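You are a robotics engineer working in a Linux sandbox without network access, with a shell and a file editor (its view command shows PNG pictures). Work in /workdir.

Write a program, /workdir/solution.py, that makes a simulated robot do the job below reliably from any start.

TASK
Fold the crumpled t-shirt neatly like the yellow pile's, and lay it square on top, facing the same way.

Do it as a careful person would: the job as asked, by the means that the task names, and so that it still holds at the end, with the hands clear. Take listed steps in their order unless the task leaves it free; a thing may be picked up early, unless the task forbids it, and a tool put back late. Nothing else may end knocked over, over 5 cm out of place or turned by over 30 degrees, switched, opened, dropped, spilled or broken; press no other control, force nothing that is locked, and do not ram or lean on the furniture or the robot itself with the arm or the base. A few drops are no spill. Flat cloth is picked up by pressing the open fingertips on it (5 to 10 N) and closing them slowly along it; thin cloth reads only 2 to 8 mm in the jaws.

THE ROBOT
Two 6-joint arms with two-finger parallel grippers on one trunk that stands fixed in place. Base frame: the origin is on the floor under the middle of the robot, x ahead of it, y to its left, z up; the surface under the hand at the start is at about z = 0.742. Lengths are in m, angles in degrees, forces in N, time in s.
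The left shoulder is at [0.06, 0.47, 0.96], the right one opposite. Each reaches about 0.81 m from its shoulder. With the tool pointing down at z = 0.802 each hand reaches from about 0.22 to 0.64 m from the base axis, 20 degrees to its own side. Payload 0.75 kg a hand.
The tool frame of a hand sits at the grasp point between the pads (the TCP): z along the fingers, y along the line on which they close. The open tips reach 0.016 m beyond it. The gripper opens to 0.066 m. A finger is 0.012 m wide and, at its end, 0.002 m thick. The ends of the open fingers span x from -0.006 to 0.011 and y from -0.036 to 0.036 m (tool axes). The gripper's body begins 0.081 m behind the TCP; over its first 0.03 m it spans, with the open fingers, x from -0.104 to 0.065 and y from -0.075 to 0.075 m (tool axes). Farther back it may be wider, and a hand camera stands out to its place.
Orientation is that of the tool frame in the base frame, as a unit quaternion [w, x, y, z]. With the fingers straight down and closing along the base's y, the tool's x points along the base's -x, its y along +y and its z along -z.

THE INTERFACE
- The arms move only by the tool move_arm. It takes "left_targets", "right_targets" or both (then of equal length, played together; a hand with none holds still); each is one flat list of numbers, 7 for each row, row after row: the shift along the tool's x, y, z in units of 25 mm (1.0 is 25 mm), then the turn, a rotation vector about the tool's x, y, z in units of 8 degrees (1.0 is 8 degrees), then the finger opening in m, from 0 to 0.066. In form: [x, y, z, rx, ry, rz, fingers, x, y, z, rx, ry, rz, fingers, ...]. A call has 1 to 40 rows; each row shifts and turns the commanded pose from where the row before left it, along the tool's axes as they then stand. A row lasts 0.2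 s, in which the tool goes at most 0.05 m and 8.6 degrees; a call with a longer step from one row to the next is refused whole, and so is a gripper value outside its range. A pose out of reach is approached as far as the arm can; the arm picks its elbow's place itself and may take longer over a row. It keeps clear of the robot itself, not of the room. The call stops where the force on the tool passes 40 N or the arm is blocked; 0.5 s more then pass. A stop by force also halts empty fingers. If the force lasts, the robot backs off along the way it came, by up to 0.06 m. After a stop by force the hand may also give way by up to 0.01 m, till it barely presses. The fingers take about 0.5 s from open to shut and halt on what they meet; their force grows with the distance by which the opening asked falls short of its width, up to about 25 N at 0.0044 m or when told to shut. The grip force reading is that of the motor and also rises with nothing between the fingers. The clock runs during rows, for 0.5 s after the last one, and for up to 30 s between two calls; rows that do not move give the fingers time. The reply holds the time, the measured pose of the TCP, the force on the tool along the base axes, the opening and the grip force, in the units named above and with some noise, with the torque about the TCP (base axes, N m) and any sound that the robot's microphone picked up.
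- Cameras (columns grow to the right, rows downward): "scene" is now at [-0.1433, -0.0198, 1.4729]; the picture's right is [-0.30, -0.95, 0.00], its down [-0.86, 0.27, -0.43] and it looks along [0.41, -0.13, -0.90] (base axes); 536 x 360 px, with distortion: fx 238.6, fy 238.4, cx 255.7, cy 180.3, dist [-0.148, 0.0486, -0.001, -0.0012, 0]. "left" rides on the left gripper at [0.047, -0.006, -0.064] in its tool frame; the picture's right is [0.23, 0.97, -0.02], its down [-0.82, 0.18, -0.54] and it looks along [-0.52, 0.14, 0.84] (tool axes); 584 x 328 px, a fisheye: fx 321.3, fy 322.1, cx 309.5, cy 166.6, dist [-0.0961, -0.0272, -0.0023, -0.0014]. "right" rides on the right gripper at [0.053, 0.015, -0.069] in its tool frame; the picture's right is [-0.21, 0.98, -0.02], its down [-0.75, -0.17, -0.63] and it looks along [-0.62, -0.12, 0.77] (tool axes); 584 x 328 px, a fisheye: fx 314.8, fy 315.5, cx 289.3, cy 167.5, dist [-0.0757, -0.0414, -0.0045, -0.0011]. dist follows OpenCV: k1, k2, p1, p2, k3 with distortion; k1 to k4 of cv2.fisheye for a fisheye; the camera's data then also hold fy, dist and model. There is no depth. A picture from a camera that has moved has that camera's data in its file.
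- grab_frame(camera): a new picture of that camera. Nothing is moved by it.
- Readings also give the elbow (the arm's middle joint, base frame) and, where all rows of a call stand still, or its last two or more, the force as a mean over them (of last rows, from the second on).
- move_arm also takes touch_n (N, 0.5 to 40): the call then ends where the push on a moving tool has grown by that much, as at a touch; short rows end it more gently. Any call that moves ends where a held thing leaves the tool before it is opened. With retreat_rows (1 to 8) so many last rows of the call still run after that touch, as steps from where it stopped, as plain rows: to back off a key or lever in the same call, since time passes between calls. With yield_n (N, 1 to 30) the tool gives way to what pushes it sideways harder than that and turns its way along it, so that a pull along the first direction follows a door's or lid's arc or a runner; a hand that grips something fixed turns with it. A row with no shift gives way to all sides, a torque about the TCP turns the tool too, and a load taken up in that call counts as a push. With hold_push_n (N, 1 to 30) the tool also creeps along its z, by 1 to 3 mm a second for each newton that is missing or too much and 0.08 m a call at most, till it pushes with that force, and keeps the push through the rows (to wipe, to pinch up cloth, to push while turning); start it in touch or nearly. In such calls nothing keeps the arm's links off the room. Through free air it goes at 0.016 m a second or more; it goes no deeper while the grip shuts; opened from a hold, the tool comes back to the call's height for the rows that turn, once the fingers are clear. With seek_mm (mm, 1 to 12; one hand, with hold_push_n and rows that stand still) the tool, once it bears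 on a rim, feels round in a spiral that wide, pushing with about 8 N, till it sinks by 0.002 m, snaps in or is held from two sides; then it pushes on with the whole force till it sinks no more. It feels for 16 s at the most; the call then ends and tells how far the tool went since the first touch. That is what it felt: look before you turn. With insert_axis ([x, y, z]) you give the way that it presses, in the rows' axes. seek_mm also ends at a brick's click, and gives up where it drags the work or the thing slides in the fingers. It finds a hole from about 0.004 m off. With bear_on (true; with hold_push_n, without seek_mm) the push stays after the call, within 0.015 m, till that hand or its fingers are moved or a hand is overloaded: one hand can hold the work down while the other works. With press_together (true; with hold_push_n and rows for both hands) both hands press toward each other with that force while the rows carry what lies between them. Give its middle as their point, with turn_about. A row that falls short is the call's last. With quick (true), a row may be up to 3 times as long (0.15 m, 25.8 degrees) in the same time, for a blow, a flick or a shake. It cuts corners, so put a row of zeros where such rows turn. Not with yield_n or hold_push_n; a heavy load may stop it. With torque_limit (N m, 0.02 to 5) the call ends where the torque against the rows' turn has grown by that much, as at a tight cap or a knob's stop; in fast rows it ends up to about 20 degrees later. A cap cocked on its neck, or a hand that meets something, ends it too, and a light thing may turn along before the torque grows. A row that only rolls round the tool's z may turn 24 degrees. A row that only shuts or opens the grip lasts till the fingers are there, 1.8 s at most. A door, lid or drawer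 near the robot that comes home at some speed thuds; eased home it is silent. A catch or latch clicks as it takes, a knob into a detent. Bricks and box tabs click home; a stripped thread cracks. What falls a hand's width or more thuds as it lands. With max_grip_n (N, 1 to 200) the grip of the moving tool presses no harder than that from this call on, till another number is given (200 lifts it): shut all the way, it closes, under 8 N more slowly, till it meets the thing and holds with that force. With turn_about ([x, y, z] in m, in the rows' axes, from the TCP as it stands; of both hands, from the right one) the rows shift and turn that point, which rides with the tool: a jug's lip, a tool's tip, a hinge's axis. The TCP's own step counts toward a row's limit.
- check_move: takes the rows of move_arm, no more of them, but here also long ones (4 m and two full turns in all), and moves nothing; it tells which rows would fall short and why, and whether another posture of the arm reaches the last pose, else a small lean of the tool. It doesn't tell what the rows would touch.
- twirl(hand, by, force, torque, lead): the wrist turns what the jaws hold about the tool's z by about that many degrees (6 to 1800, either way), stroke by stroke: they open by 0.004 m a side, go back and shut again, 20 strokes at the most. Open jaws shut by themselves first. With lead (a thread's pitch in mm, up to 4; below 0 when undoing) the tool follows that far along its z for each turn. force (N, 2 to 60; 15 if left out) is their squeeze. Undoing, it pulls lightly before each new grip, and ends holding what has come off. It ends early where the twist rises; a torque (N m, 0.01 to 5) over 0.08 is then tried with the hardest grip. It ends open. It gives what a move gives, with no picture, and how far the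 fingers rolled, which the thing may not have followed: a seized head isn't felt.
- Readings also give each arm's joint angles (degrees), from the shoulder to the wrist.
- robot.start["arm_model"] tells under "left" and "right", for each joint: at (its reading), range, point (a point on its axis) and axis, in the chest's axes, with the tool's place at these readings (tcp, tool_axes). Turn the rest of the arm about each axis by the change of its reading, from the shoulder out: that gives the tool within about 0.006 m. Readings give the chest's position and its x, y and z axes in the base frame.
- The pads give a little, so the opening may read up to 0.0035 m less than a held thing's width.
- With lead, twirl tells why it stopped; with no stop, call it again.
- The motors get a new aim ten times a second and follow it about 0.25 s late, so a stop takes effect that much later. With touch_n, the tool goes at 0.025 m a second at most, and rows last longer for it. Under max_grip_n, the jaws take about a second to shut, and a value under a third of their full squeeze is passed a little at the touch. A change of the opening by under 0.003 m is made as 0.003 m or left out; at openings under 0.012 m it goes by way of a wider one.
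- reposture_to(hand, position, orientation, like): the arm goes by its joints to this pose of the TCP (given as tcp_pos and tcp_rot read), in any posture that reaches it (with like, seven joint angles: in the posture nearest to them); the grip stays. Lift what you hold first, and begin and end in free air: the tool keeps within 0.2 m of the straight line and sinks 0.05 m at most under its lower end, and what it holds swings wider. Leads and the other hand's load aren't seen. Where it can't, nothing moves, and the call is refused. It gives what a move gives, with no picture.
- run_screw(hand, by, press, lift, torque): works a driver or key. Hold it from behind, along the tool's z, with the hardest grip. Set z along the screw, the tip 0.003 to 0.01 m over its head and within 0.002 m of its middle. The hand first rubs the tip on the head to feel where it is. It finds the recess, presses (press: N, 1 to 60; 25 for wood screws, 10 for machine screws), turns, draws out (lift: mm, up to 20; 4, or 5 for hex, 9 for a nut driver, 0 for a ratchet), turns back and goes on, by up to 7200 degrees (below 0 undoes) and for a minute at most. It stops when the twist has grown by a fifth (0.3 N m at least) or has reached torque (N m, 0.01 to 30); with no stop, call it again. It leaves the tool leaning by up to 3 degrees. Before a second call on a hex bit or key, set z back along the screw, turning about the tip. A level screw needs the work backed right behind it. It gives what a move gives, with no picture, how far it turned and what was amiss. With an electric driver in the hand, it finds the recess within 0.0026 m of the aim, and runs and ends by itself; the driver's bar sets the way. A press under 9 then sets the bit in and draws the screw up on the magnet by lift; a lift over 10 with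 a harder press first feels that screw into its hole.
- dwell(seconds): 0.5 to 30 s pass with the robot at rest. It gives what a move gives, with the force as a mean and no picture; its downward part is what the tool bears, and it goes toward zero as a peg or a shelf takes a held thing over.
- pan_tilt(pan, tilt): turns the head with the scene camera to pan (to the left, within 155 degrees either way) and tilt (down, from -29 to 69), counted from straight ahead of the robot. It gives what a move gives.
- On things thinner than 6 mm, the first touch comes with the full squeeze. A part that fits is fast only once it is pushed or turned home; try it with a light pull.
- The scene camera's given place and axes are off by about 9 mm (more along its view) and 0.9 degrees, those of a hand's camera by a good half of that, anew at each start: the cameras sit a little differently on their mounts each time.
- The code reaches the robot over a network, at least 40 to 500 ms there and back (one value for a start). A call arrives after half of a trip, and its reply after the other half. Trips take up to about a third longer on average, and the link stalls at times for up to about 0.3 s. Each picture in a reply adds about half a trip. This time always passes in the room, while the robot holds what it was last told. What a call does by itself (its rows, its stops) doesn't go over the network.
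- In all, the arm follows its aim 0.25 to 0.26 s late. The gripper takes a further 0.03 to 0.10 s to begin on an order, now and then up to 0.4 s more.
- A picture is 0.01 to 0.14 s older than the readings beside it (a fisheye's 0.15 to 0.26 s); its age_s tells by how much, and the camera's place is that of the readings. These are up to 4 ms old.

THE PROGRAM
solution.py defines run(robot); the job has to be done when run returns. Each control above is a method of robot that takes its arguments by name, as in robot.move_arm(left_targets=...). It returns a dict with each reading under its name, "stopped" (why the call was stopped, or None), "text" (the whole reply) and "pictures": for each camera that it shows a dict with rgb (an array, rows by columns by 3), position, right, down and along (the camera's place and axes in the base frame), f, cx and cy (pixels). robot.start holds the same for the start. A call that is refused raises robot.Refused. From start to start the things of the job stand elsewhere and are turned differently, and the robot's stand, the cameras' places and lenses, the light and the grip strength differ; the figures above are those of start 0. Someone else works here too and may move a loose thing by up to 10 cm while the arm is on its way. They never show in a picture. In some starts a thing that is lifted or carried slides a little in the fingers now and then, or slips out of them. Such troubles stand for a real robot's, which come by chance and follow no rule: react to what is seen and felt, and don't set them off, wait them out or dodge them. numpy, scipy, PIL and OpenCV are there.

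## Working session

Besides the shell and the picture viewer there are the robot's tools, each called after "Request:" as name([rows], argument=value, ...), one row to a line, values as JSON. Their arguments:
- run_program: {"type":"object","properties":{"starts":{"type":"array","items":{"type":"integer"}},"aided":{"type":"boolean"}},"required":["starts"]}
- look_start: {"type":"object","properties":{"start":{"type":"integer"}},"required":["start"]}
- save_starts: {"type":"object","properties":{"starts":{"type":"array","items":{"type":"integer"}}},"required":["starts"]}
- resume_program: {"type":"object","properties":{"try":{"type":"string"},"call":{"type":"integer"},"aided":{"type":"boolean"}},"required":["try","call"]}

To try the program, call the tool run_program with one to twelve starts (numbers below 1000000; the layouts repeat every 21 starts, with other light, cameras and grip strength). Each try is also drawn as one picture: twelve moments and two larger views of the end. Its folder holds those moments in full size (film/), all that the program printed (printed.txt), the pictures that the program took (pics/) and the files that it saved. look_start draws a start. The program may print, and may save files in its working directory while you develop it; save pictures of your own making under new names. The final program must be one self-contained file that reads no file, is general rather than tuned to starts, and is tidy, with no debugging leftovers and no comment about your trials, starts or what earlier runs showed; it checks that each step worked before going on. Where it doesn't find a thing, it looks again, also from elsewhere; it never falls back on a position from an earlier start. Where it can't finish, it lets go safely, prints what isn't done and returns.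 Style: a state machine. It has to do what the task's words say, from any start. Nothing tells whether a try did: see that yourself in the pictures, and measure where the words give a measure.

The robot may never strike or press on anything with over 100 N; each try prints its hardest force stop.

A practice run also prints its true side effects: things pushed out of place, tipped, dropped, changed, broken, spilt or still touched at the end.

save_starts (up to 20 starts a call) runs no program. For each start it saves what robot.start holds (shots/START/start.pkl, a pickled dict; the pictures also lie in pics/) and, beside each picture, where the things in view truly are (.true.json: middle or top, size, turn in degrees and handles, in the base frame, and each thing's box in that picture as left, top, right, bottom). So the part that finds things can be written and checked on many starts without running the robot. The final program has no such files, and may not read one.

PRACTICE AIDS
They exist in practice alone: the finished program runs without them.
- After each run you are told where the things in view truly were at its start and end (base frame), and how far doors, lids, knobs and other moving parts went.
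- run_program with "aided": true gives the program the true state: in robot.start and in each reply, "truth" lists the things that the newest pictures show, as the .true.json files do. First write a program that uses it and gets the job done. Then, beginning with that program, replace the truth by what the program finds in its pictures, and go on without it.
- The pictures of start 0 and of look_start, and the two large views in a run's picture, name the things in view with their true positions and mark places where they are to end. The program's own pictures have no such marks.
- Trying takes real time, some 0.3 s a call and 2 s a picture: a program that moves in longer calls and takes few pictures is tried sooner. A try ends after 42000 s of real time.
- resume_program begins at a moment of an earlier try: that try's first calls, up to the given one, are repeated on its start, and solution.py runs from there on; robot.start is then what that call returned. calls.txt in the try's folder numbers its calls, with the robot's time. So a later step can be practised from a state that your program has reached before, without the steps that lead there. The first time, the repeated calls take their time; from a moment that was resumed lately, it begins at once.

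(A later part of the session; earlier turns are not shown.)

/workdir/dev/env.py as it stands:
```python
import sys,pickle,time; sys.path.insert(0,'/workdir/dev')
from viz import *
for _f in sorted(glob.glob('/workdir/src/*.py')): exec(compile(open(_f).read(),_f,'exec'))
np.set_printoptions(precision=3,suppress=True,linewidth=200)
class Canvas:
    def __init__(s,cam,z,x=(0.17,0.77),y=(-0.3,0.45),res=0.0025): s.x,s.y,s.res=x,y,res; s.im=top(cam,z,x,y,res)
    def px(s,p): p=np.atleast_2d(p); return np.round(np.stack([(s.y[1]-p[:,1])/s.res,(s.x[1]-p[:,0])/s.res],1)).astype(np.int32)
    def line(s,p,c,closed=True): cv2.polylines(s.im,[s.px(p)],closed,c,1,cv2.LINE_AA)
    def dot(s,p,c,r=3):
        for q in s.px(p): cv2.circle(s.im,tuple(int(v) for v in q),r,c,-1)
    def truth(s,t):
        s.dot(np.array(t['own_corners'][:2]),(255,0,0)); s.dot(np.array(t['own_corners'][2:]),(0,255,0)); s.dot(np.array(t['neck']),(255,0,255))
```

```bash
cd /workdir && cat src/50_job.py; cat dev/x1.py; cat dev/wrap.py; cat dev/ed.py; cat dev/build.sh
```

```text
# ---------------------------------------------------------------- the job

# Ways of laying down cloth that hangs from both hands: (distance ahead of where the hands end, height).
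DRAPE = [(0.38, 0.37), (0.30, 0.32), (0.18, 0.25), (0.08, 0.14), (0.0, 0.014)]
ZIGZAG = ([(0.075, 0.35), (0.055, 0.31), (-0.075, 0.205), (-0.195, 0.15), (-0.29, 0.135)],
          [(-0.225, 0.125), (-0.145, 0.085), (-0.075, 0.045), (0.0, 0.022)])
DOUBLE_OVER = [(-0.23, 0.255), (-0.22, 0.225), (-0.14, 0.14), (-0.05, 0.06), (0.0, 0.03)]

HEAD_POSES = [(-5, 50), (-12, 55), (3, 46)]
FREE_YAW = {LEFT: -40.0, RIGHT: 45.0}
THICKNESS = (0.006, 0.013, 0.02)    # of the shirt with no fold, with its sides folded, and folded in half
MOST_STEPS = 90


class Job:
    """The state machine: each state is a method that does one step and returns the next state."""

    def __init__(self, robot):
        self.bench = Bench(robot)
        self.visits = collections.Counter()
        self.surveyed = False
        self.folds = 0          # how many of the two folds have been made
        self.spreads = 0        # how often in a row the shirt has been laid out by one side
        self.grips = None       # where the next step takes the cloth
        self.packet = None      # the folded shirt's rectangle
        self.from_sun = None    # that rectangle in the frame of the shirt's print

    def run(self):
        state = self.survey
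        while state:
            self.visits[state.__name__] += 1
            if self.visits.total() > MOST_STEPS:
                raise Failure("it took too many steps")
            try:
                state = state()
            except Setback as setback:
                print(f"{state.__name__}: {setback}")
                state = self.recover

    @property
    def free_y(self):
        """The table is free to the left of this line."""
        return float(np.clip(self.bench.pile.corners[:, 1].max(), -0.17, -0.10))

    def recover(self):
        self.bench.set_down()
        return self.assess if self.surveyed else self.survey

    def survey(self):
        """Calibrates the camera, finds the shirt and the pile, and feels how high the table and the pile are."""
        bench = self.bench
        if self.visits["survey"] > 2 * len(HEAD_POSES):
            raise Failure("the shirt and the pile were not found")
        pan, tilt = HEAD_POSES[(self.visits["survey"] - 1) % len(HEAD_POSES)]
        bench.robot.pan_tilt(pan=pan, tilt=tilt)
        bench.calibrate()
        shirt = bench.look()
        if shirt is None:
            raise Setback("the loose shirt is not in view")
        bare = np.array([(0.40, 0.36), (0.30, 0.40), (0.52, 0.38), (0.36, 0.05)])
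        bench.table_z = bench.touch(LEFT, bare[np.maximum(shirt.depth(bare), -0.08).argmin()], 0.025, -0.025)
        bench.pile_height = bench.touch(RIGHT, bench.pile.place([0.015, 0]), 0.075, 0.005) - bench.table_z
        self.surveyed = True
        return self.assess

    def assess(self):
        """Looks at what the last step has left and chooses the next one."""
        shirt = self.bench.look(THICKNESS[self.folds])
        if shirt is None:
            return self.inspect
        state = self.folds and (self.plan_half_fold if self.folds == 1 else self.plan_stacking)(shirt)
        if not state:
            self.folds, self.from_sun = 0, None
        return state or self.plan_side_folds(shirt) or self.plan_unfolding(shirt)

    # Unfolding

    def plan_unfolding(self, shirt):
        bench = self.bench
        sides = shirt.sides()
        for shoulder, hem in sides:
            if hem is not None and shoulder[1] > hem[1] and self.spreads < 4:
                swing = heading(shoulder - hem) - 90
                self.grips = {hand: bench.grip(hand, xy, FREE_YAW[hand] + swing) for hand, xy in zip(HANDS, (shoulder, hem))}
                if all(grip is not None for grip in self.grips.values()):
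                    return self.spread
        corners = shirt.corners()
        first = self.visits["draw_out"] % 3
        places = [shoulder for shoulder, _ in sides] + corners[first:] + corners[:first]
        for hand, state in ((LEFT, self.draw_out), (RIGHT, self.fetch)):
            for xy in places + [GRID[shirt.mask].mean(0)]:
                self.grips = {hand: bench.grip(hand, xy)}
                if self.grips[hand] is not None:
                    return state
        raise Failure("the shirt lies out of reach")

    def fetch(self):
        """Brings the shirt to where the left hand reaches it."""
        bench, grip = self.bench, self.grips[RIGHT]
        bench.pinch(self.grips)
        bench.carry({RIGHT: [changed(grip, z=grip[2] + 0.3), bench.over((0.42, 0.1), 0.4, 55), bench.over((0.42, 0.1), 0.08, 55)]})
        bench.let_go()
        return self.assess

    def draw_out(self):
        """Hangs the shirt from one corner and trails it along the table, so that the opposite corner lies farthest."""
        bench, grip = self.bench, self.grips[LEFT]
        self.spreads = 0
        bench.pinch(self.grips)
        bench.carry({LEFT: [changed(grip, z=grip[2] + 0.1), bench.over((0.44, self.free_y + 0.06), 0.52, -55)]}, speed=0.22)
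        bench.carry({LEFT: [bench.over((0.44, self.free_y + 0.55), 0.04, -55)]}, speed=0.22)
        return self.stretch

    def stretch(self):
        """Takes the trailing corner as well and lays the shirt out between the two."""
        bench = self.bench
        held, shirt = bench.arms.tip(LEFT)[:2], bench.look()
        grip = shirt and bench.grip(RIGHT, shirt.far_end(held), FREE_YAW[RIGHT])
        if grip is None or np.linalg.norm(grip[:2] - held) < 0.2:
            raise Setback("the trailing corner can't be taken")
        bench.pinch({RIGHT: grip})
        path = [(0.95 * ahead, 0.92 * height) for ahead, height in DRAPE]
        bench.lay(Frame((0.355, 0.16), -20), np.linalg.norm(grip[:2] - held), path)
        bench.let_go()
        return self.assess

    def spread(self):
        """Hangs the shirt from the shoulder and the hem of one side and lays it out flat."""
        bench = self.bench
        self.spreads += 1
        bench.pinch(self.grips)
        bench.lay(Frame((0.32, self.free_y + 0.24), 0), 0.335, DRAPE)
        bench.let_go()
        return self.assess

    # Folding

    def plan_side_folds(self, shirt):
        crease = shirt.fold_line(0.45 * self.bench.pile.size[1])
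        if crease is None:
            return None
        along = heading(crease[0] - crease[1])
        yaws = {LEFT: along - 180, RIGHT: along}
        self.grips = {hand: self.bench.grip(hand, xy, yaws[hand]) for hand, xy in zip(HANDS, crease)}
        if abs(along - 90) < 60 and all(grip is not None and abs(grip[3] - yaws[hand]) < 32 for hand, grip in self.grips.items()):
            return self.fold_sides

    def fold_sides(self):
        """Lifts the shirt by one crease, so that this side falls behind it, and lays it down over the other side."""
        bench = self.bench
        span = np.linalg.norm(self.grips[LEFT][:2] - self.grips[RIGHT][:2]) + 0.01
        bench.pinch(self.grips)
        bench.lay(Frame((0.51, self.free_y + 0.245), 20), span, *ZIGZAG)
        self.folds = 1
        bench.let_go()
        return self.assess

    def plan_half_fold(self, shirt):
        strip, width = shirt.box(), self.bench.pile.size[1]
        if strip is None or abs(strip.size[0] - SHIRT_LENGTH) > 0.04 or not -0.03 < strip.size[1] - width < 0.025:
            return None
        if abs(strip.local(shirt.sun.centre)[1]) > 0.025 or shirt.area < 0.8 * strip.size.prod():
            return None
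        u, v = strip.local(shirt.outline).T
        waist = v[np.abs(u) < 0.03]
        middle = (waist[waist > 0].mean() + waist[waist < 0].mean()) / 2
        self.grips = {hand: self.bench.over(strip.place([-0.003, middle + across]), 0, strip.facing - 90, pitch, 0.045)
                      for hand, across, pitch in ((LEFT, -0.054, 0), (RIGHT, 0.054, 30))}
        if all(abs(tool_pose(hand, grip)[1][2, 1]) < 0.25 for hand, grip in self.grips.items()):
            return self.fold_in_half

    def fold_in_half(self):
        """Lifts the strip by its middle and lays it down with the collar's half on top."""
        bench = self.bench
        bench.pinch(self.grips)
        bench.lay(Frame((0.48, -0.01), -55), 0.116, DOUBLE_OVER, tilt=24)
        self.folds = 2
        bench.let_go(0.025)
        return self.assess

    # Stacking

    def plan_stacking(self, shirt):
        pile = self.bench.pile
        if shirt.sun is None:
            return None
        if self.from_sun is None:
            box = shirt.box()
            if np.abs(box.size - pile.size).max() > 0.04 or shirt.area < 0.75 * box.size.prod():
                return None
            self.from_sun = Box(shirt.sun.local(box.centre), box.facing - shirt.sun.facing, box.size)
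        self.packet = self.packet_at(shirt.sun)
        behind, aside = pile.local(self.packet.centre)
        lined_up = 0.24 < behind < 0.30 and abs(aside) < 0.008 and abs(wrap(self.packet.facing - pile.facing)) < 4
        return self.stack if lined_up or self.visits["line_up"] > 3 else self.line_up

    def packet_at(self, sun):
        return Box(sun.place(self.from_sun.centre), wrap(sun.facing + self.from_sun.facing), self.from_sun.size)

    def line_up(self):
        """Slides the folded shirt round the pile until it lies behind it, facing the same way."""
        pile, shoulder = self.bench.pile, SHOULDER[RIGHT][:2]
        start, end = self.packet.place([-0.055, 0]), pile.place([0.265 - 0.055, 0])
        places, facings = [start], [self.packet.facing]
        if np.linalg.norm(end - start) > 0.07:
            clear = max(np.linalg.norm(pile.corners - shoulder, axis=1).max() + 0.07, np.linalg.norm(end - shoulder))
            first = max(np.linalg.norm(start - shoulder), clear)
            for radius, angle in np.linspace((first, bearing(RIGHT, start)), (clear, bearing(RIGHT, end)), 6):
                places.append(shoulder + radius * direction(angle))
                facings.append(angle)
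        self.bench.shove(RIGHT, places + [end], facings + [pile.facing])
        return self.assess

    def stack(self):
        """Lifts the folded edge and draws the shirt up onto the pile."""
        bench, pile = self.bench, self.bench.pile
        spine, yaw = -self.packet.size[0] / 2, pile.facing + 90
        grip = bench.over(self.packet.place([spine + 0.017, 0]), 0, yaw, opening=WIDE)
        bench.pinch({RIGHT: grip})
        end = spine + 0.042
        path = [(grip[:2], 0.04, 10), (grip[:2] + 0.01 * direction(pile.facing), 0.13, 30), (pile.place([0.08, 0]), 0.14, 30),
                (pile.place([end + 0.045, 0]), 0.14, 20), (pile.place([end + 0.015, 0]), 0.10, 15), (pile.place([end, 0]), 0.065, 15)]
        bench.carry({RIGHT: [bench.over(xy, height, yaw, roll=-roll) for xy, height, roll in path]}, speed=0.12)
        bench.let_go(0.035)
        return self.inspect

    def inspect(self):
        bench = self.bench
        bench.park()
        view = TopView(bench.picture(), bench.table_z + bench.pile_height + THICKNESS[2])
        for sun, _ in view.prints(view.cloth()[0]):
            packet = self.packet_at(sun)
            print("RESULT", bench.pile.local(packet.centre), wrap(packet.facing - bench.pile.facing), packet.size)


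def run(robot):
    job = Job(robot)
    try:
        job.run()
    except Failure as failure:
        print(f"The shirt is not folded on the pile: {failure}.")
LIMITS = dict(draw_out=4, spread=5, fold_sides=2, fold_in_half=2, recover=4)
_pu = Job.plan_unfolding
def _pu2(self, shirt):
    if int(self.bench.robot.start['pictures']['scene']['f'] * 10 + 0.5) in (2386, 2841, 2930, 2910, 3333, 2766) and not self.visits['open_heap']:
        c = sorted(shirt.corners()[:3], key=lambda p: p[0])[:2]; c = sorted(c, key=lambda p: -p[1])
        self.grips = {h: self.bench.grip(h, p, FREE_YAW[h]) for h, p in zip(HANDS, c)}
        if all(g is not None for g in self.grips.values()) and np.linalg.norm(c[0] - c[1]) > 0.15: return self.open_heap
    return _pu(self, shirt)
Job.plan_unfolding = _pu2
def open_heap(self):
    self.bench.pinch(self.grips)
    self.bench.lay(Frame((0.355, 0.16), -20), 0.41, [(0.95 * a, 0.92 * h) for a, h in DRAPE])
    self.bench.let_go()
    return self.assess
Job.open_heap = open_heap


# ======== practice logging ========
import pickle as _pickle, time as _time, builtins as _bi
np.set_printoptions(precision=3, suppress=True, linewidth=200)
_EV = []
def print(*a, **k):
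    with open('log.txt', 'a') as f: _bi.print(*a, file=f)
def note(kind, **k):
    _EV.append(dict(kind=kind, **k)); _pickle.dump(_EV, open('ev.pkl', 'wb'))
class _Proxy:
    def __init__(s, r): s._r = r; s.n = 0; s.truth = None; s.t = r.start.get('t', 0); s.w0 = _time.time()
    def __getattr__(s, name):
        f = getattr(s._r, name)
        if name in ('start', 'Refused'): return f
        def g(**k):
            r = f(**k); s.n += 1; s.t = r.get('t', s.t)
            if name == 'grab_frame':
                s.truth = r.get('truth')
            if name == 'move_arm':
                hs = [h for h in HANDS if h + '_targets' in k]
                odd = [l for l in r['text'].split('\n') if not l.startswith(('left_', 'right_', 'chest', 'head', 't:', 'left joints', 'right joints', 'stops so far'))]
                print(f"  #{s.n} t={s.t} w={_time.time()-s.w0:.0f} rows={len(k[hs[0]+'_targets'])//7}", {a: b for a, b in k.items() if 'targets' not in a} or '', odd or '')
                for h in hs:
                    A = _ARMS[0]
                    print('      ', h[0], 'goal', A.goal[h][:5], 'err', np.round((np.array(r[h+'_tcp_pos']) - A.sent[h][0]) * 1e3), 'F', r[h+'_ft_force'], 'w', r[h+'_gripper_width'], r[h+'_grasp_force'], 'J', [round(j) for j in r.get(h+'_joint angles', [])])
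            return {a: b for a, b in r.items() if a != 'truth'}
        return g
_ARMS = []
_ai = Arms.__init__
def _ai2(s, r): _ai(s, r); _ARMS[:] = [s]
Arms.__init__ = _ai2
_bp = Bench.picture
def _bp2(s):
    c = _bp(s)
    if s.cam is not None:
        import sys
        who = '/'.join(sys._getframe(i).f_code.co_name for i in (2, 1))
        print(f'  picture {len(_EV)} call #{s.robot.n} {who}')
        note('pic', who=who, cam=c, zt=s.table_z, ph=s.pile_height, off=s.arms.offset, truth=s.robot.truth, n=s.robot.n, t=s.robot.t, goal=dict(s.arms.goal), sent=dict(s.arms.sent),
             pile=None if s.pile is None else (s.pile.centre, s.pile.facing, s.pile.size), memo=_memo())
    return c
Bench.picture = _bp2
_pi = Bench.pinch
def _pi2(s, grips, *a, **k):
    print('  pinch', grips, a, k); note('pinch', grips={h: (g[:2], *g[2:]) for h, g in grips.items()}); return _pi(s, grips, *a, **k)
Bench.pinch = _pi2
_JOB = []
def _memo():
    if not _JOB: return None
    return {k: (('Box', v.centre, v.facing, v.size) if isinstance(v, Box) else v.copy() if hasattr(v, 'copy') else v) for k, v in _JOB[0].__dict__.items() if k not in ('bench', 'grips')}
def _logged(name):
    f = getattr(Job, name)
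    def g(s):
        _JOB[:] = [s]; print('STATE', name, 'call', s.bench.robot.n, 'wall', round(_time.time() - s.bench.robot.w0))
        if name in globals().get('LIMITS', {}) and s.visits[name] > LIMITS[name]: raise Failure('dev limit ' + name)
        return f(s)
    g.__name__ = name; setattr(Job, name, g)
import inspect as _in
for _n, _f in list(vars(Job).items()):
    if _in.isfunction(_f) and _f.__code__.co_argcount == 1 and _n != 'run': _logged(_n)
_bx = Shirt.box
def _bx2(s):
    b = _bx(s)
    if b: print('BOX', b.centre, round(b.facing, 1), b.size, 'sun', b.local(s.sun.centre), 'fill', round(s.area / b.size.prod(), 3))
    return b
Shirt.box = _bx2
_run = run
def run(robot):
    try: _run(_Proxy(robot))
    except Exception:
        import traceback; print(traceback.format_exc()); _bi.print('CRASH')
def sub(path, old, new):
    path='/workdir/'+path; s=open(path).read(); assert s.count(old)==1, (path, old, s.count(old)); open(path,'w').write(s.replace(old,new))
def cut(path, start, stop, new):
    path='/workdir/'+path; s=open(path).read(); assert s.count(start)==1,(start,s.count(start)); i=s.index(start); j=s.index(stop,i+1) if stop else len(s); open(path,'w').write(s[:i]+new+s[j:])
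H,A,K,C,B,J=('src/00_head.py','src/10_arms.py','src/20_camera.py','src/30_cloth.py','src/40_bench.py','src/50_job.py')
#!/bin/bash
# build.sh [experiment.py ...] : src + experiment + logging wrapper
cd /workdir; cat src/*.py "$@" dev/wrap.py > solution.py; python3 -m py_compile solution.py
```

```bash
cd /workdir; cat dev/t9.py dev/t10.py dev/pick.py dev/seq.py dev/mkstate.py; ls dev; ls -d */ | head; ls runs 2>/dev/null | tail -15
```

```text
# t9.py RUN starts... : replays the choice of action on every look
import sys; sys.path.insert(0,'/workdir/dev')
from env import *
class R: start=pickle.load(open('/workdir/shots/0/start.pkl','rb'))
ims=[]
for a in sys.argv[1:]:
    r,*idx=a.split(':'); ev=pickle.load(open(f'runs/{r.replace("_","_start")}/ev.pkl','rb'))
    for i,e in enumerate(ev):
        if e['kind']!='pic' or 'look' not in e['who'] or (idx and str(i) not in idx) or i==0: continue
        j=Job(R); b=j.bench; b.table_z,b.pile_height=e['zt'],e['ph']; b.park=lambda:0; b.picture=lambda:e['cam']
        j.folds=int(os.environ.get('F',(e.get('memo') or {}).get('folds',0)))
        b.pile=Box(e['pile'][0],e['pile'][1],FOLDED_SIZE)
        t=time.time(); st=j.assess(); t=time.time()-t; sh=b.look(THICKNESS[j.folds])
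        cv=Canvas(e['cam'],e['zt']+THICKNESS[j.folds],res=float(os.environ.get('RES',0.003))); cv.line(sh.outline,(255,255,255))
        if st.__name__=='draw_out': cv.dot(np.array(sh.corners()[:3]),(0,255,0),2)
        for h,g in (j.grips or {}).items(): cv.dot(g[:2],(0,0,255) if h=='left' else (0,0,0),3)
        cost=read_lies(sh.outline,sh.sun and sh.sun.centre)[0].cost if sh.area>0.06 else 0
        if j.folds: bx=sh.box(); cv.line(bx.corners,(0,0,255)); print(a,bx.centre,bx.facing,bx.size,bx.local(sh.sun.centre),sh.sun.facing,sh.area/bx.size.prod())
        ims.append(lab(cv.im,f'{r[4:]}:{i} {st.__name__} {sh.area:.3f} {cost:.0f}'))
sheet(ims,int(os.environ.get('COLS',8)),'m1.png')
# t10.py RUN:ev ... : best lies
import sys; sys.path.insert(0,'/workdir/dev')
from env import *
ims=[]
for a in sys.argv[1:]:
    r,i=a.split(':'); e=pickle.load(open(f'runs/{r.replace("_","_start")}/ev.pkl','rb'))[int(i)]
    v=TopView(e['cam'],e['zt']+0.006); P=Box(*e['pile'][:2],FOLDED_SIZE)
    sh=Shirt(v,v.cloth(grown(P.cover(v,e['zt'],e['zt']+0.04),2))[0])
    lies=read_lies(sh.outline,sh.sun_seen if hasattr(sh,'sun_seen') else sh.sun and sh.sun.centre)
    for lie in lies[:int(os.environ.get('N',3))]:
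        cv=Canvas(e['cam'],e['zt']+0.006,res=0.0025); cv.line(lie.place(SHIRT_OUTLINE),(255,255,255))
        for s in (1,-1): cv.dot(lie.place(np.multiply(HEM,[1,s])),(255,0,0)); cv.dot(lie.place(np.multiply(CUFF,[1,s])),(0,255,0))
        ims.append(lab(cv.im,f'{a} {lie.cost:.0f} {sh.sun is not None}'))
sheet(ims,6,'m1.png')
# pick.py RUNDIR:ev ... : large top views of chosen events
import sys; sys.path.insert(0,'/workdir/dev')
from env import *
ims=[]
res=float(os.environ.get('RES',0.001)); X=eval(os.environ.get('X','(0.2,0.72)')); Y=eval(os.environ.get('Y','(-0.22,0.38)'))
for a in sys.argv[1:]:
    r,i=a.split(':'); r=r.replace('_','_start'); ev=pickle.load(open(f'runs/{r}/ev.pkl','rb')); i=int(i); e=ev[i]
    cv=Canvas(e['cam'],e['zt']+float(os.environ.get('DZ',0.012)),x=X,y=Y,res=res)
    g=np.percentile(cv.im,99); cv.im=np.clip(cv.im*(230/g),0,255).astype(np.uint8)
    lab(cv.im,f'{a}#{e["n"]}'); ims.append(cv.im)
    for t in (e['truth'] or []):
        if 'own_corners' in t and t.get('lies_open') is not None and os.environ.get('T'): cv.truth(t); print(a,{k:t[k] for k in ('corners','own_corners','neck','top_z')},e['zt'])
    for e2 in ev[i%len(ev)+1:]:
        if e2['kind']=='pic': break
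        if e2['kind']=='pinch':
            for h,g in e2['grips'].items():
                if g is not None: cv.dot(g[0] if isinstance(g,tuple) else g[:2],(0,0,255) if h=='left' else (0,0,0),3)
sheet(ims,int(os.environ.get('COLS',3)),'m1.png')
# seq.py RUN starts... : top views of every look
import sys; sys.path.insert(0,'/workdir/dev')
from env import *
run=sys.argv[1]; rows=[]
res=float(os.environ.get('RES',0.004))
for s in sys.argv[2:]:
    ev=pickle.load(open(f'runs/{run}_start{s}/ev.pkl','rb')); ims=[]; cv=None
    for i,e in enumerate(ev):
        if e['kind']=='pic' and 'look' in e['who']:
            cv=Canvas(e['cam'],e['zt']+0.005,x=(0.17,0.80),y=(float(os.environ.get('Y0',-0.3)),0.5),res=res); lab(cv.im,f'{s}:{i}#{e["n"]}'); ims.append(cv.im)
            for t in (e['truth'] or []):
                if 'own_corners' in t and t.get('lies_open') is not None and os.environ.get('T'): cv.truth(t)
        if e['kind']=='pinch' and cv is not None:
            for h,g in e['grips'].items():
                if g: cv.dot(g[0],(0,0,255) if h=='left' else (0,0,0),2)
    rows.append(ims)
n=max(len(r) for r in rows)
cols=int(os.environ.get('COLS',n))
n=-(-n//cols)*cols
sheet([im for r in rows for im in r+[r[0]*0]*(n-len(r))],cols,'m1.png')
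# mkstate.py RUNDIR EVINDEX : writes dev/state.py with the bench state at that picture, prints the call number
import sys,pickle,base64
ev=pickle.load(open(f'/workdir/runs/{sys.argv[1]}/ev.pkl','rb'))
i=int(sys.argv[2]); e=ev[i] if i>=0 else [x for x in ev if x['kind']=='pic'][i]
d={k:e[k] for k in ('zt','ph','off','goal','sent','pile','n')}; d['cam']={k:v for k,v in e['cam'].items() if k!='rgb'}; d['memo']=e.get('memo')
open('/workdir/dev/state.py','w').write(f'''
import pickle as _p, base64 as _b
_ST = _p.loads(_b.b64decode({base64.b64encode(pickle.dumps(d))!r}))
def restore(b):
    s = _ST; b.cam, b.table_z, b.pile_height = s['cam'], s['zt'], s['ph']
    b.arms.offset, b.arms.goal, b.arms.sent = s['off'], {{h: np.r_[g, 0][:7] for h, g in s['goal'].items()}}, dict(s['sent'])
    b.pile = Box(*s['pile'][:2], s['pile'][2] * (FOLDED_SIZE if len(s['pile']) > 3 else 1)); b.robot.n = s['n']
def survey(self):
    restore(self.bench); self.surveyed = True
    for k, v in (_ST['memo'] or {{}}).items(): setattr(self, k, Box(*v[1:]) if isinstance(v, tuple) and v[:1] == ('Box',) else v)
    return getattr(self, globals().get('FIRST', 'assess'))
Job.survey = survey
''')
print('call',e['n'],'pile',e['pile'])
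all.py
build.sh
cal_fit.py
cal_model.py
cal_view.py
caldata.pkl
cams005.pkl
e1.py
e2.py
e3.py
e4.py
e5.py
e6.py
ed.py
end.py
env.py
ex.py
lib0.py
mkstate.py
mkvar.py
mock.py
pick.py
piles.json
seq.py
show.py
state.py
t10.py
t5.py
t6.py
t7.py
t8.py
t9.py
var.py
viz.py
wrap.py
x1.py
__pycache__/
dev/
pics/
runs/
shots/
src/
start0/
026_start4
027_start4
028_start4
029_start0
029_start1
029_start11
029_start12
029_start13
029_start19
029_start2
029_start3
029_start4
029_start5
029_start7
029_start8
```

View /workdir/m1.png

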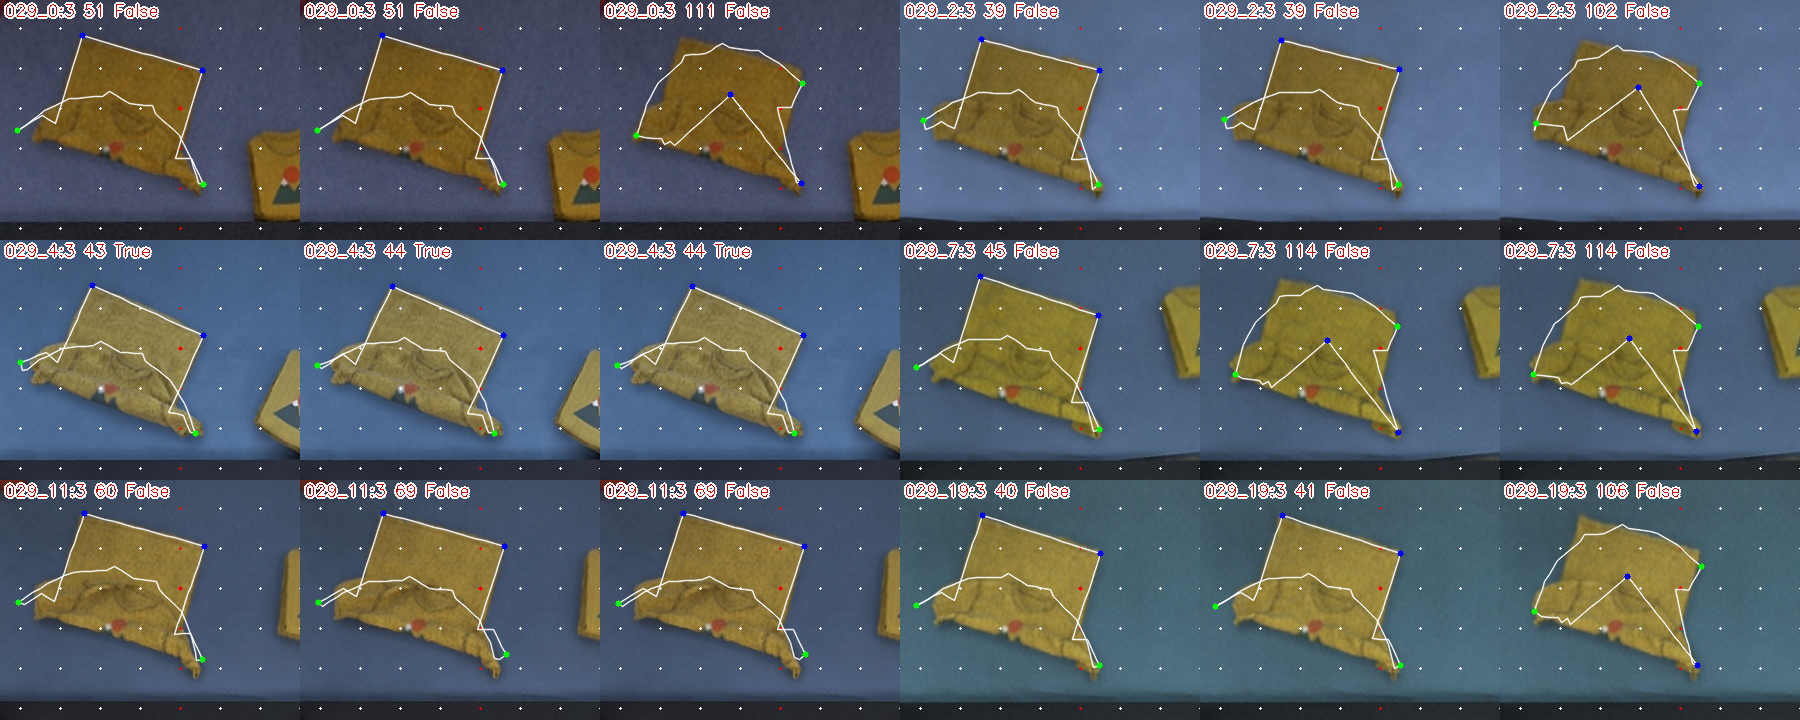

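```bash
cd /workdir && for s in 0 4 19; do echo "== $s"; sed -n '/STATE open_heap/,/STATE assess/p' runs/029_start$s/log.txt | cut -c1-220; done; cat dev/env.py; cat dev/mock.py
```

```text
== 0
STATE open_heap call 23 wall 36
  pinch {'left': array([  0.33 ,   0.126,   0.742, -40.   ,   0.   ,   0.035,   0.   ]), 'right': array([ 0.429, -0.022,  0.742, 45.   ,  2.   ,  0.035,  0.   ])} () {}
  #24 t=34.9 w=38 rows=8 {'quick': True} 
       l goal [  0.33    0.126   0.842 -40.      0.   ] err [ 1.  6. -2.] F [-1.4, 1.5, -0.1] w 0.035 0.1 J [51, 25, 0, 95, -1, 60, 12]
       r goal [ 0.429 -0.022  0.842 45.     2.   ] err [ -3. -11.  -2.] F [-2.0, -3.4, 0.0] w 0.035 0.0 J [51, 51, 0, 47, 0, 80, 6]
  #25 t=36.0 w=49 rows=2  
       l goal [  0.33    0.126   0.772 -40.      0.   ] err [5. 1. 2.] F [0.1, -0.6, 0.7] w 0.035 0.1 J [51, 33, 0, 97, -1, 51, 12]
       r goal [ 0.429 -0.022  0.772 45.     2.   ] err [ 2. -5.  4.] F [0.0, -0.1, 0.3] w 0.035 0.0 J [51, 57, 0, 49, 0, 72, 6]
  #26 t=37.1 w=77 rows=2  
       l goal [  0.324   0.128   0.743 -40.      0.   ] err [6. 1. 3.] F [-0.1, 0.1, 1.9] w 0.035 0.3 J [52, 35, 0, 98, -1, 46, 12]
       r goal [ 0.425 -0.02   0.742 45.     2.   ] err [ 3. -5.  1.] F [-1.1, -1.7, 4.2] w 0.0348 0.0 J [51, 60, 0, 49, 0, 69, 6]
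  #27 t=43.8 w=261 rows=6 {'hold_push_n': 6} 
       l goal [  0.324   0.128   0.743 -40.      0.   ] err [7. 1. 2.] F [1.4, -0.7, 6.6] w 0.0038 9.8 J [52, 36, 0, 99, -1, 45, 12]
       r goal [ 0.425 -0.02   0.742 45.     2.   ] err [1. 0. 2.] F [1.0, 3.4, 7.1] w 0.0026 24.1 J [52, 61, 0, 48, 0, 69, 7]
  #28 t=48.2 w=387 rows=18  
       l goal [  0.764   0.229   1.083 -92.811   0.   ] err [ -4.  -7. -16.] F [-4.3, 0.6, -1.7] w 0.0036 9.9 J [20, 48, 0, 33, 0, 38, -73]
       r goal [ 0.624 -0.156  1.083 -7.811  0.   ] err [  1.   4. -23.] F [0.5, 0.3, -1.3] w 0.0026 24.2 J [30, 39, 0, 35, 0, 71, 37]
  #29 t=52.5 w=510 rows=18  
       l goal [  0.425   0.353   0.755 -92.811   0.   ] err [-4. -4. -0.] F [-0.5, -0.4, 1.0] w 0.0036 9.7 J [19, 28, 0, 112, 0, 41, -75]
       r goal [ 0.285 -0.033  0.755 -7.811  0.   ] err [ 4. -2.  3.] F [0.0, 0.6, 0.5] w 0.0024 24.4 J [63, 42, 0, 81, 0, 56, 71]
  #30 t=53.9 w=546 rows=3  
       l goal [  0.425   0.353   0.825 -92.811   0.   ] err [-10.  -2. -13.] F [-0.4, -0.3, -2.0] w 0.0396 0.1 J [19, 20, 0, 110, 0, 52, -74]
       r goal [ 0.285 -0.033  0.825 -7.811  0.   ] err [ -0. -10. -15.] F [0.6, -1.2, -1.0] w 0.0396 0.1 J [63, 37, 0, 80, 0, 65, 71]
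STATE assess call 30 wall 546
== 4
STATE open_heap call 23 wall 41
  pinch {'left': array([  0.374,   0.079,   0.738, -40.   ,   0.   ,   0.035,   0.   ]), 'right': array([ 0.374, -0.091,  0.738, 45.   ,  0.   ,  0.035,  0.   ])} () {}
  #24 t=34.7 w=43 rows=8 {'quick': True} 
       l goal [  0.374   0.079   0.838 -40.      0.   ] err [-1.  6. -0.] F [-1.9, 1.7, -0.1] w 0.035 0.0 J [50, 36, 0, 77, 0, 68, 11]
       r goal [ 0.374 -0.091  0.838 45.     0.   ] err [-9. -6. -5.] F [-1.8, -0.9, 0.7] w 0.035 0.0 J [50, 33, 0, 82, 0, 65, 6]
  #25 t=35.8 w=52 rows=2  
       l goal [  0.374   0.079   0.768 -40.      0.   ] err [3. 3. 3.] F [1.2, 0.5, 0.1] w 0.035 0.0 J [50, 42, 0, 79, 0, 59, 11]
       r goal [ 0.374 -0.091  0.768 45.     0.   ] err [-2.  1.  1.] F [-0.5, -0.6, 0.4] w 0.035 0.0 J [50, 41, 0, 82, 0, 57, 5]
  #26 t=36.9 w=80 rows=2  
       l goal [  0.369   0.078   0.738 -40.      0.   ] err [6. 2. 3.] F [1.7, 1.3, 4.1] w 0.0349 0.1 J [51, 45, 0, 80, 0, 55, 11]
       r goal [ 0.375 -0.095  0.74  45.     0.   ] err [-0.  2.  2.] F [-1.0, 0.0, 1.2] w 0.035 0.2 J [50, 44, 0, 82, 0, 54, 5]
  #27 t=43.5 w=319 rows=6 {'hold_push_n': 6} 
       l goal [  0.369   0.078   0.738 -40.      0.   ] err [5. 1. 2.] F [1.3, 1.6, 7.9] w 0.0032 30.3 J [51, 45, 0, 80, 0, 55, 12]
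       r goal [ 0.375 -0.095  0.74  45.     0.   ] err [ 3.  1. -1.] F [0.3, -0.3, 8.0] w 0.005 4.3 J [50, 44, 0, 82, 0, 53, 5]
  #28 t=47.5 w=459 rows=16  
       l goal [  0.764   0.229   1.078 -61.059   0.   ] err [ -2.  -7. -21.] F [-1.0, -0.3, 0.0] w 0.003 29.8 J [19, 47, 0, 35, 0, 37, -42]
       r goal [ 0.624 -0.156  1.078 23.941  0.   ] err [ -1.   4. -26.] F [0.6, 1.1, -1.7] w 0.0029 29.9 J [29, 40, 0, 34, 0, 72, 4]
  #29 t=51.7 w=561 rows=18  
       l goal [  0.425   0.353   0.751 -61.059   0.   ] err [-1. -5. -4.] F [0.7, 0.0, 1.4] w 0.003 30.0 J [18, 29, 0, 112, 1, 40, -44]
       r goal [ 0.285 -0.033  0.751 23.941  0.   ] err [-1. -2.  0.] F [-0.4, 0.5, 0.5] w 0.0029 30.1 J [62, 43, 0, 83, 0, 55, 38]
  #30 t=53.2 w=597 rows=3  
       l goal [  0.425   0.353   0.821 -61.059   0.   ] err [ -8.  -2. -15.] F [0.4, -0.7, -1.5] w 0.04 0.1 J [18, 20, 0, 111, 0, 50, -44]
       r goal [ 0.285 -0.033  0.821 23.941  0.   ] err [ -2.  -8. -16.] F [0.4, -0.6, -0.4] w 0.0398 0.1 J [62, 37, 0, 81, 0, 64, 38]
STATE assess call 30 wall 597
== 19
STATE open_heap call 24 wall 43
  pinch {'left': array([  0.375,  -0.035,   0.743, -40.   ,   6.   ,   0.035,   0.   ]), 'right': array([ 0.402, -0.21 ,  0.743, 45.   ,  0.   ,  0.035,  0.   ])} () {}
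  #25 t=33.2 w=45 rows=8 {'quick': True} 
       l goal [  0.375  -0.035   0.843 -40.      6.   ] err [-1.  4. -5.] F [-2.9, 4.3, -0.4] w 0.035 0.0 J [59, 55, 0, 41, -3, 80, 20]
       r goal [ 0.402 -0.21   0.843 45.     0.   ] err [-2. -5. -2.] F [-1.6, -0.9, 0.7] w 0.035 0.1 J [37, 23, 0, 98, 0, 59, -7]
  #26 t=34.2 w=51 rows=2  
       l goal [  0.375  -0.035   0.773 -40.      6.   ] err [ 1. -0.  0.] F [0.1, -0.9, 0.2] w 0.035 0.1 J [59, 60, 0, 44, -3, 71, 19]
       r goal [ 0.402 -0.21   0.773 45.     0.   ] err [ 3. -1.  2.] F [0.0, 0.1, 1.1] w 0.035 0.1 J [37, 31, 0, 100, 0, 49, -7]
  #27 t=35.2 w=79 rows=2  
       l goal [  0.373  -0.032   0.746 -40.      6.   ] err [2. 1. 1.] F [0.5, 0.2, 2.4] w 0.035 0.1 J [59, 61, 0, 47, -3, 67, 20]
       r goal [ 0.396 -0.21   0.744 45.     0.   ] err [ 5. -3.  2.] F [0.5, 1.1, 0.5] w 0.035 0.0 J [37, 34, 0, 102, 0, 45, -7]
  #28 t=41.8 w=282 rows=6 {'hold_push_n': 6} 
       l goal [  0.373  -0.032   0.746 -40.      6.   ] err [ 3. -3. -0.] F [0.9, 0.4, 7.1] w 0.0031 32.9 J [59, 61, 0, 48, -3, 66, 20]
       r goal [ 0.396 -0.21   0.744 45.     0.   ] err [ 6. -2.  1.] F [2.0, -1.4, 7.3] w 0.0036 8.5 J [37, 34, 0, 102, -1, 44, -7]
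  #29 t=45.9 w=452 rows=17  
       l goal [  0.764   0.229   1.084 -68.546   0.   ] err [ -0.   0. -27.] F [1.6, -0.6, -0.2] w 0.0031 32.7 J [19, 47, 0, 35, 0, 36, -49]
       r goal [ 0.624 -0.156  1.084 16.454  0.   ] err [ -0.   7. -27.] F [3.1, 1.5, 1.0] w 0.0036 7.7 J [30, 39, 0, 36, 0, 71, 12]
  #30 t=50.2 w=555 rows=18  
       l goal [  0.425   0.353   0.756 -68.546   0.   ] err [-2. -1. -3.] F [-0.1, -0.7, 1.2] w 0.0031 32.4 J [18, 28, 0, 112, 0, 41, -50]
       r goal [ 0.285 -0.033  0.756 16.454  0.   ] err [-2. -0. -1.] F [0.0, -0.7, 0.9] w 0.0036 7.7 J [63, 42, 0, 82, 0, 56, 46]
  #31 t=51.6 w=587 rows=3  
       l goal [  0.425   0.353   0.826 -68.546   0.   ] err [ -8.   2. -14.] F [-0.1, 0.6, -1.0] w 0.0403 0.0 J [18, 20, 0, 111, 0, 51, -50]
       r goal [ 0.285 -0.033  0.826 16.454  0.   ] err [ -4.  -7. -19.] F [-0.6, -0.4, -1.3] w 0.0395 0.1 J [63, 37, 0, 81, 0, 64, 46]
STATE assess call 31 wall 587
import sys,pickle,time; sys.path.insert(0,'/workdir/dev')
from viz import *
for _f in sorted(glob.glob('/workdir/src/*.py')): exec(compile(open(_f).read(),_f,'exec'))
np.set_printoptions(precision=3,suppress=True,linewidth=200)
class Canvas:
    def __init__(s,cam,z,x=(0.17,0.77),y=(-0.3,0.45),res=0.0025): s.x,s.y,s.res=x,y,res; s.im=top(cam,z,x,y,res)
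    def px(s,p): p=np.atleast_2d(p); return np.round(np.stack([(s.y[1]-p[:,1])/s.res,(s.x[1]-p[:,0])/s.res],1)).astype(np.int32)
    def line(s,p,c,closed=True): cv2.polylines(s.im,[s.px(p)],closed,c,1,cv2.LINE_AA)
    def dot(s,p,c,r=3):
        for q in s.px(p): cv2.circle(s.im,tuple(int(v) for v in q),r,c,-1)
    def truth(s,t):
        s.dot(np.array(t['own_corners'][:2]),(255,0,0)); s.dot(np.array(t['own_corners'][2:]),(0,255,0)); s.dot(np.array(t['neck']),(255,0,255))
# mock.py RUN:ev ... : runs solution.py's Job on a kinematic stand-in that shows these pictures in turn
import sys,pickle,os,numpy as np
from scipy.spatial.transform import Rotation
os.makedirs('/tmp/mock',exist_ok=True)
pics=[pickle.load(open(f'/workdir/runs/{a.split(":")[0].replace("_","_start")}/ev.pkl','rb'))[int(a.split(':')[1])] for a in sys.argv[1:]]
G={}; exec(compile(open('/workdir/solution.py').read(),'/workdir/solution.py','exec'),G); os.chdir('/tmp/mock')
if os.path.exists('log.txt'): os.remove('log.txt')
class R:
    class Refused(Exception): pass
    start=pickle.load(open('/workdir/shots/0/start.pkl','rb'))
    def __init__(s): s.r={k:v for k,v in s.start.items() if k!='pictures'}; s.r.update(stopped=None,text=''); s.i=0
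    def move_arm(s,**k):
        for h in ('left','right'):
            if h+'_targets' not in k: continue
            w,x,y,z=s.r[h+'_tcp_rot']; rot=Rotation.from_quat([x,y,z,w]); p=np.array(s.r[h+'_tcp_pos']); rows=np.reshape(k[h+'_targets'],(-1,7))
            for row in rows:
                q=3 if k.get('quick') else 1
                assert np.linalg.norm(row[:3])*0.025<=0.05*q and np.linalg.norm(row[3:6])*8<=8.6*q and 0<=row[6]<=0.066
                p=p+rot.apply(row[:3]*0.025); rot=rot*Rotation.from_rotvec(row[3:6]*8,degrees=True)
            x,y,z,w=rot.as_quat(); s.r.update({h+'_tcp_pos':p,h+'_tcp_rot':[w,x,y,z],h+'_gripper_width':max(row[6],0.004)})
        s.r['t']=round(s.r['t']+0.2*len(rows)+0.6,1); return dict(s.r)
    def grab_frame(s,camera):
        s.i+=1; return dict(s.r,pictures={'scene':pics[s.i-1]['cam']})
    def pan_tilt(s,**k): return dict(s.r)
e=pics[0]
def survey(self):
    b=self.bench; b.cam,b.table_z,b.pile_height=e['cam'],e['zt'],e['ph']; self.surveyed=True; return self.assess
G['Job'].survey=survey
G['run'](R()); print(open('log.txt').read())
```

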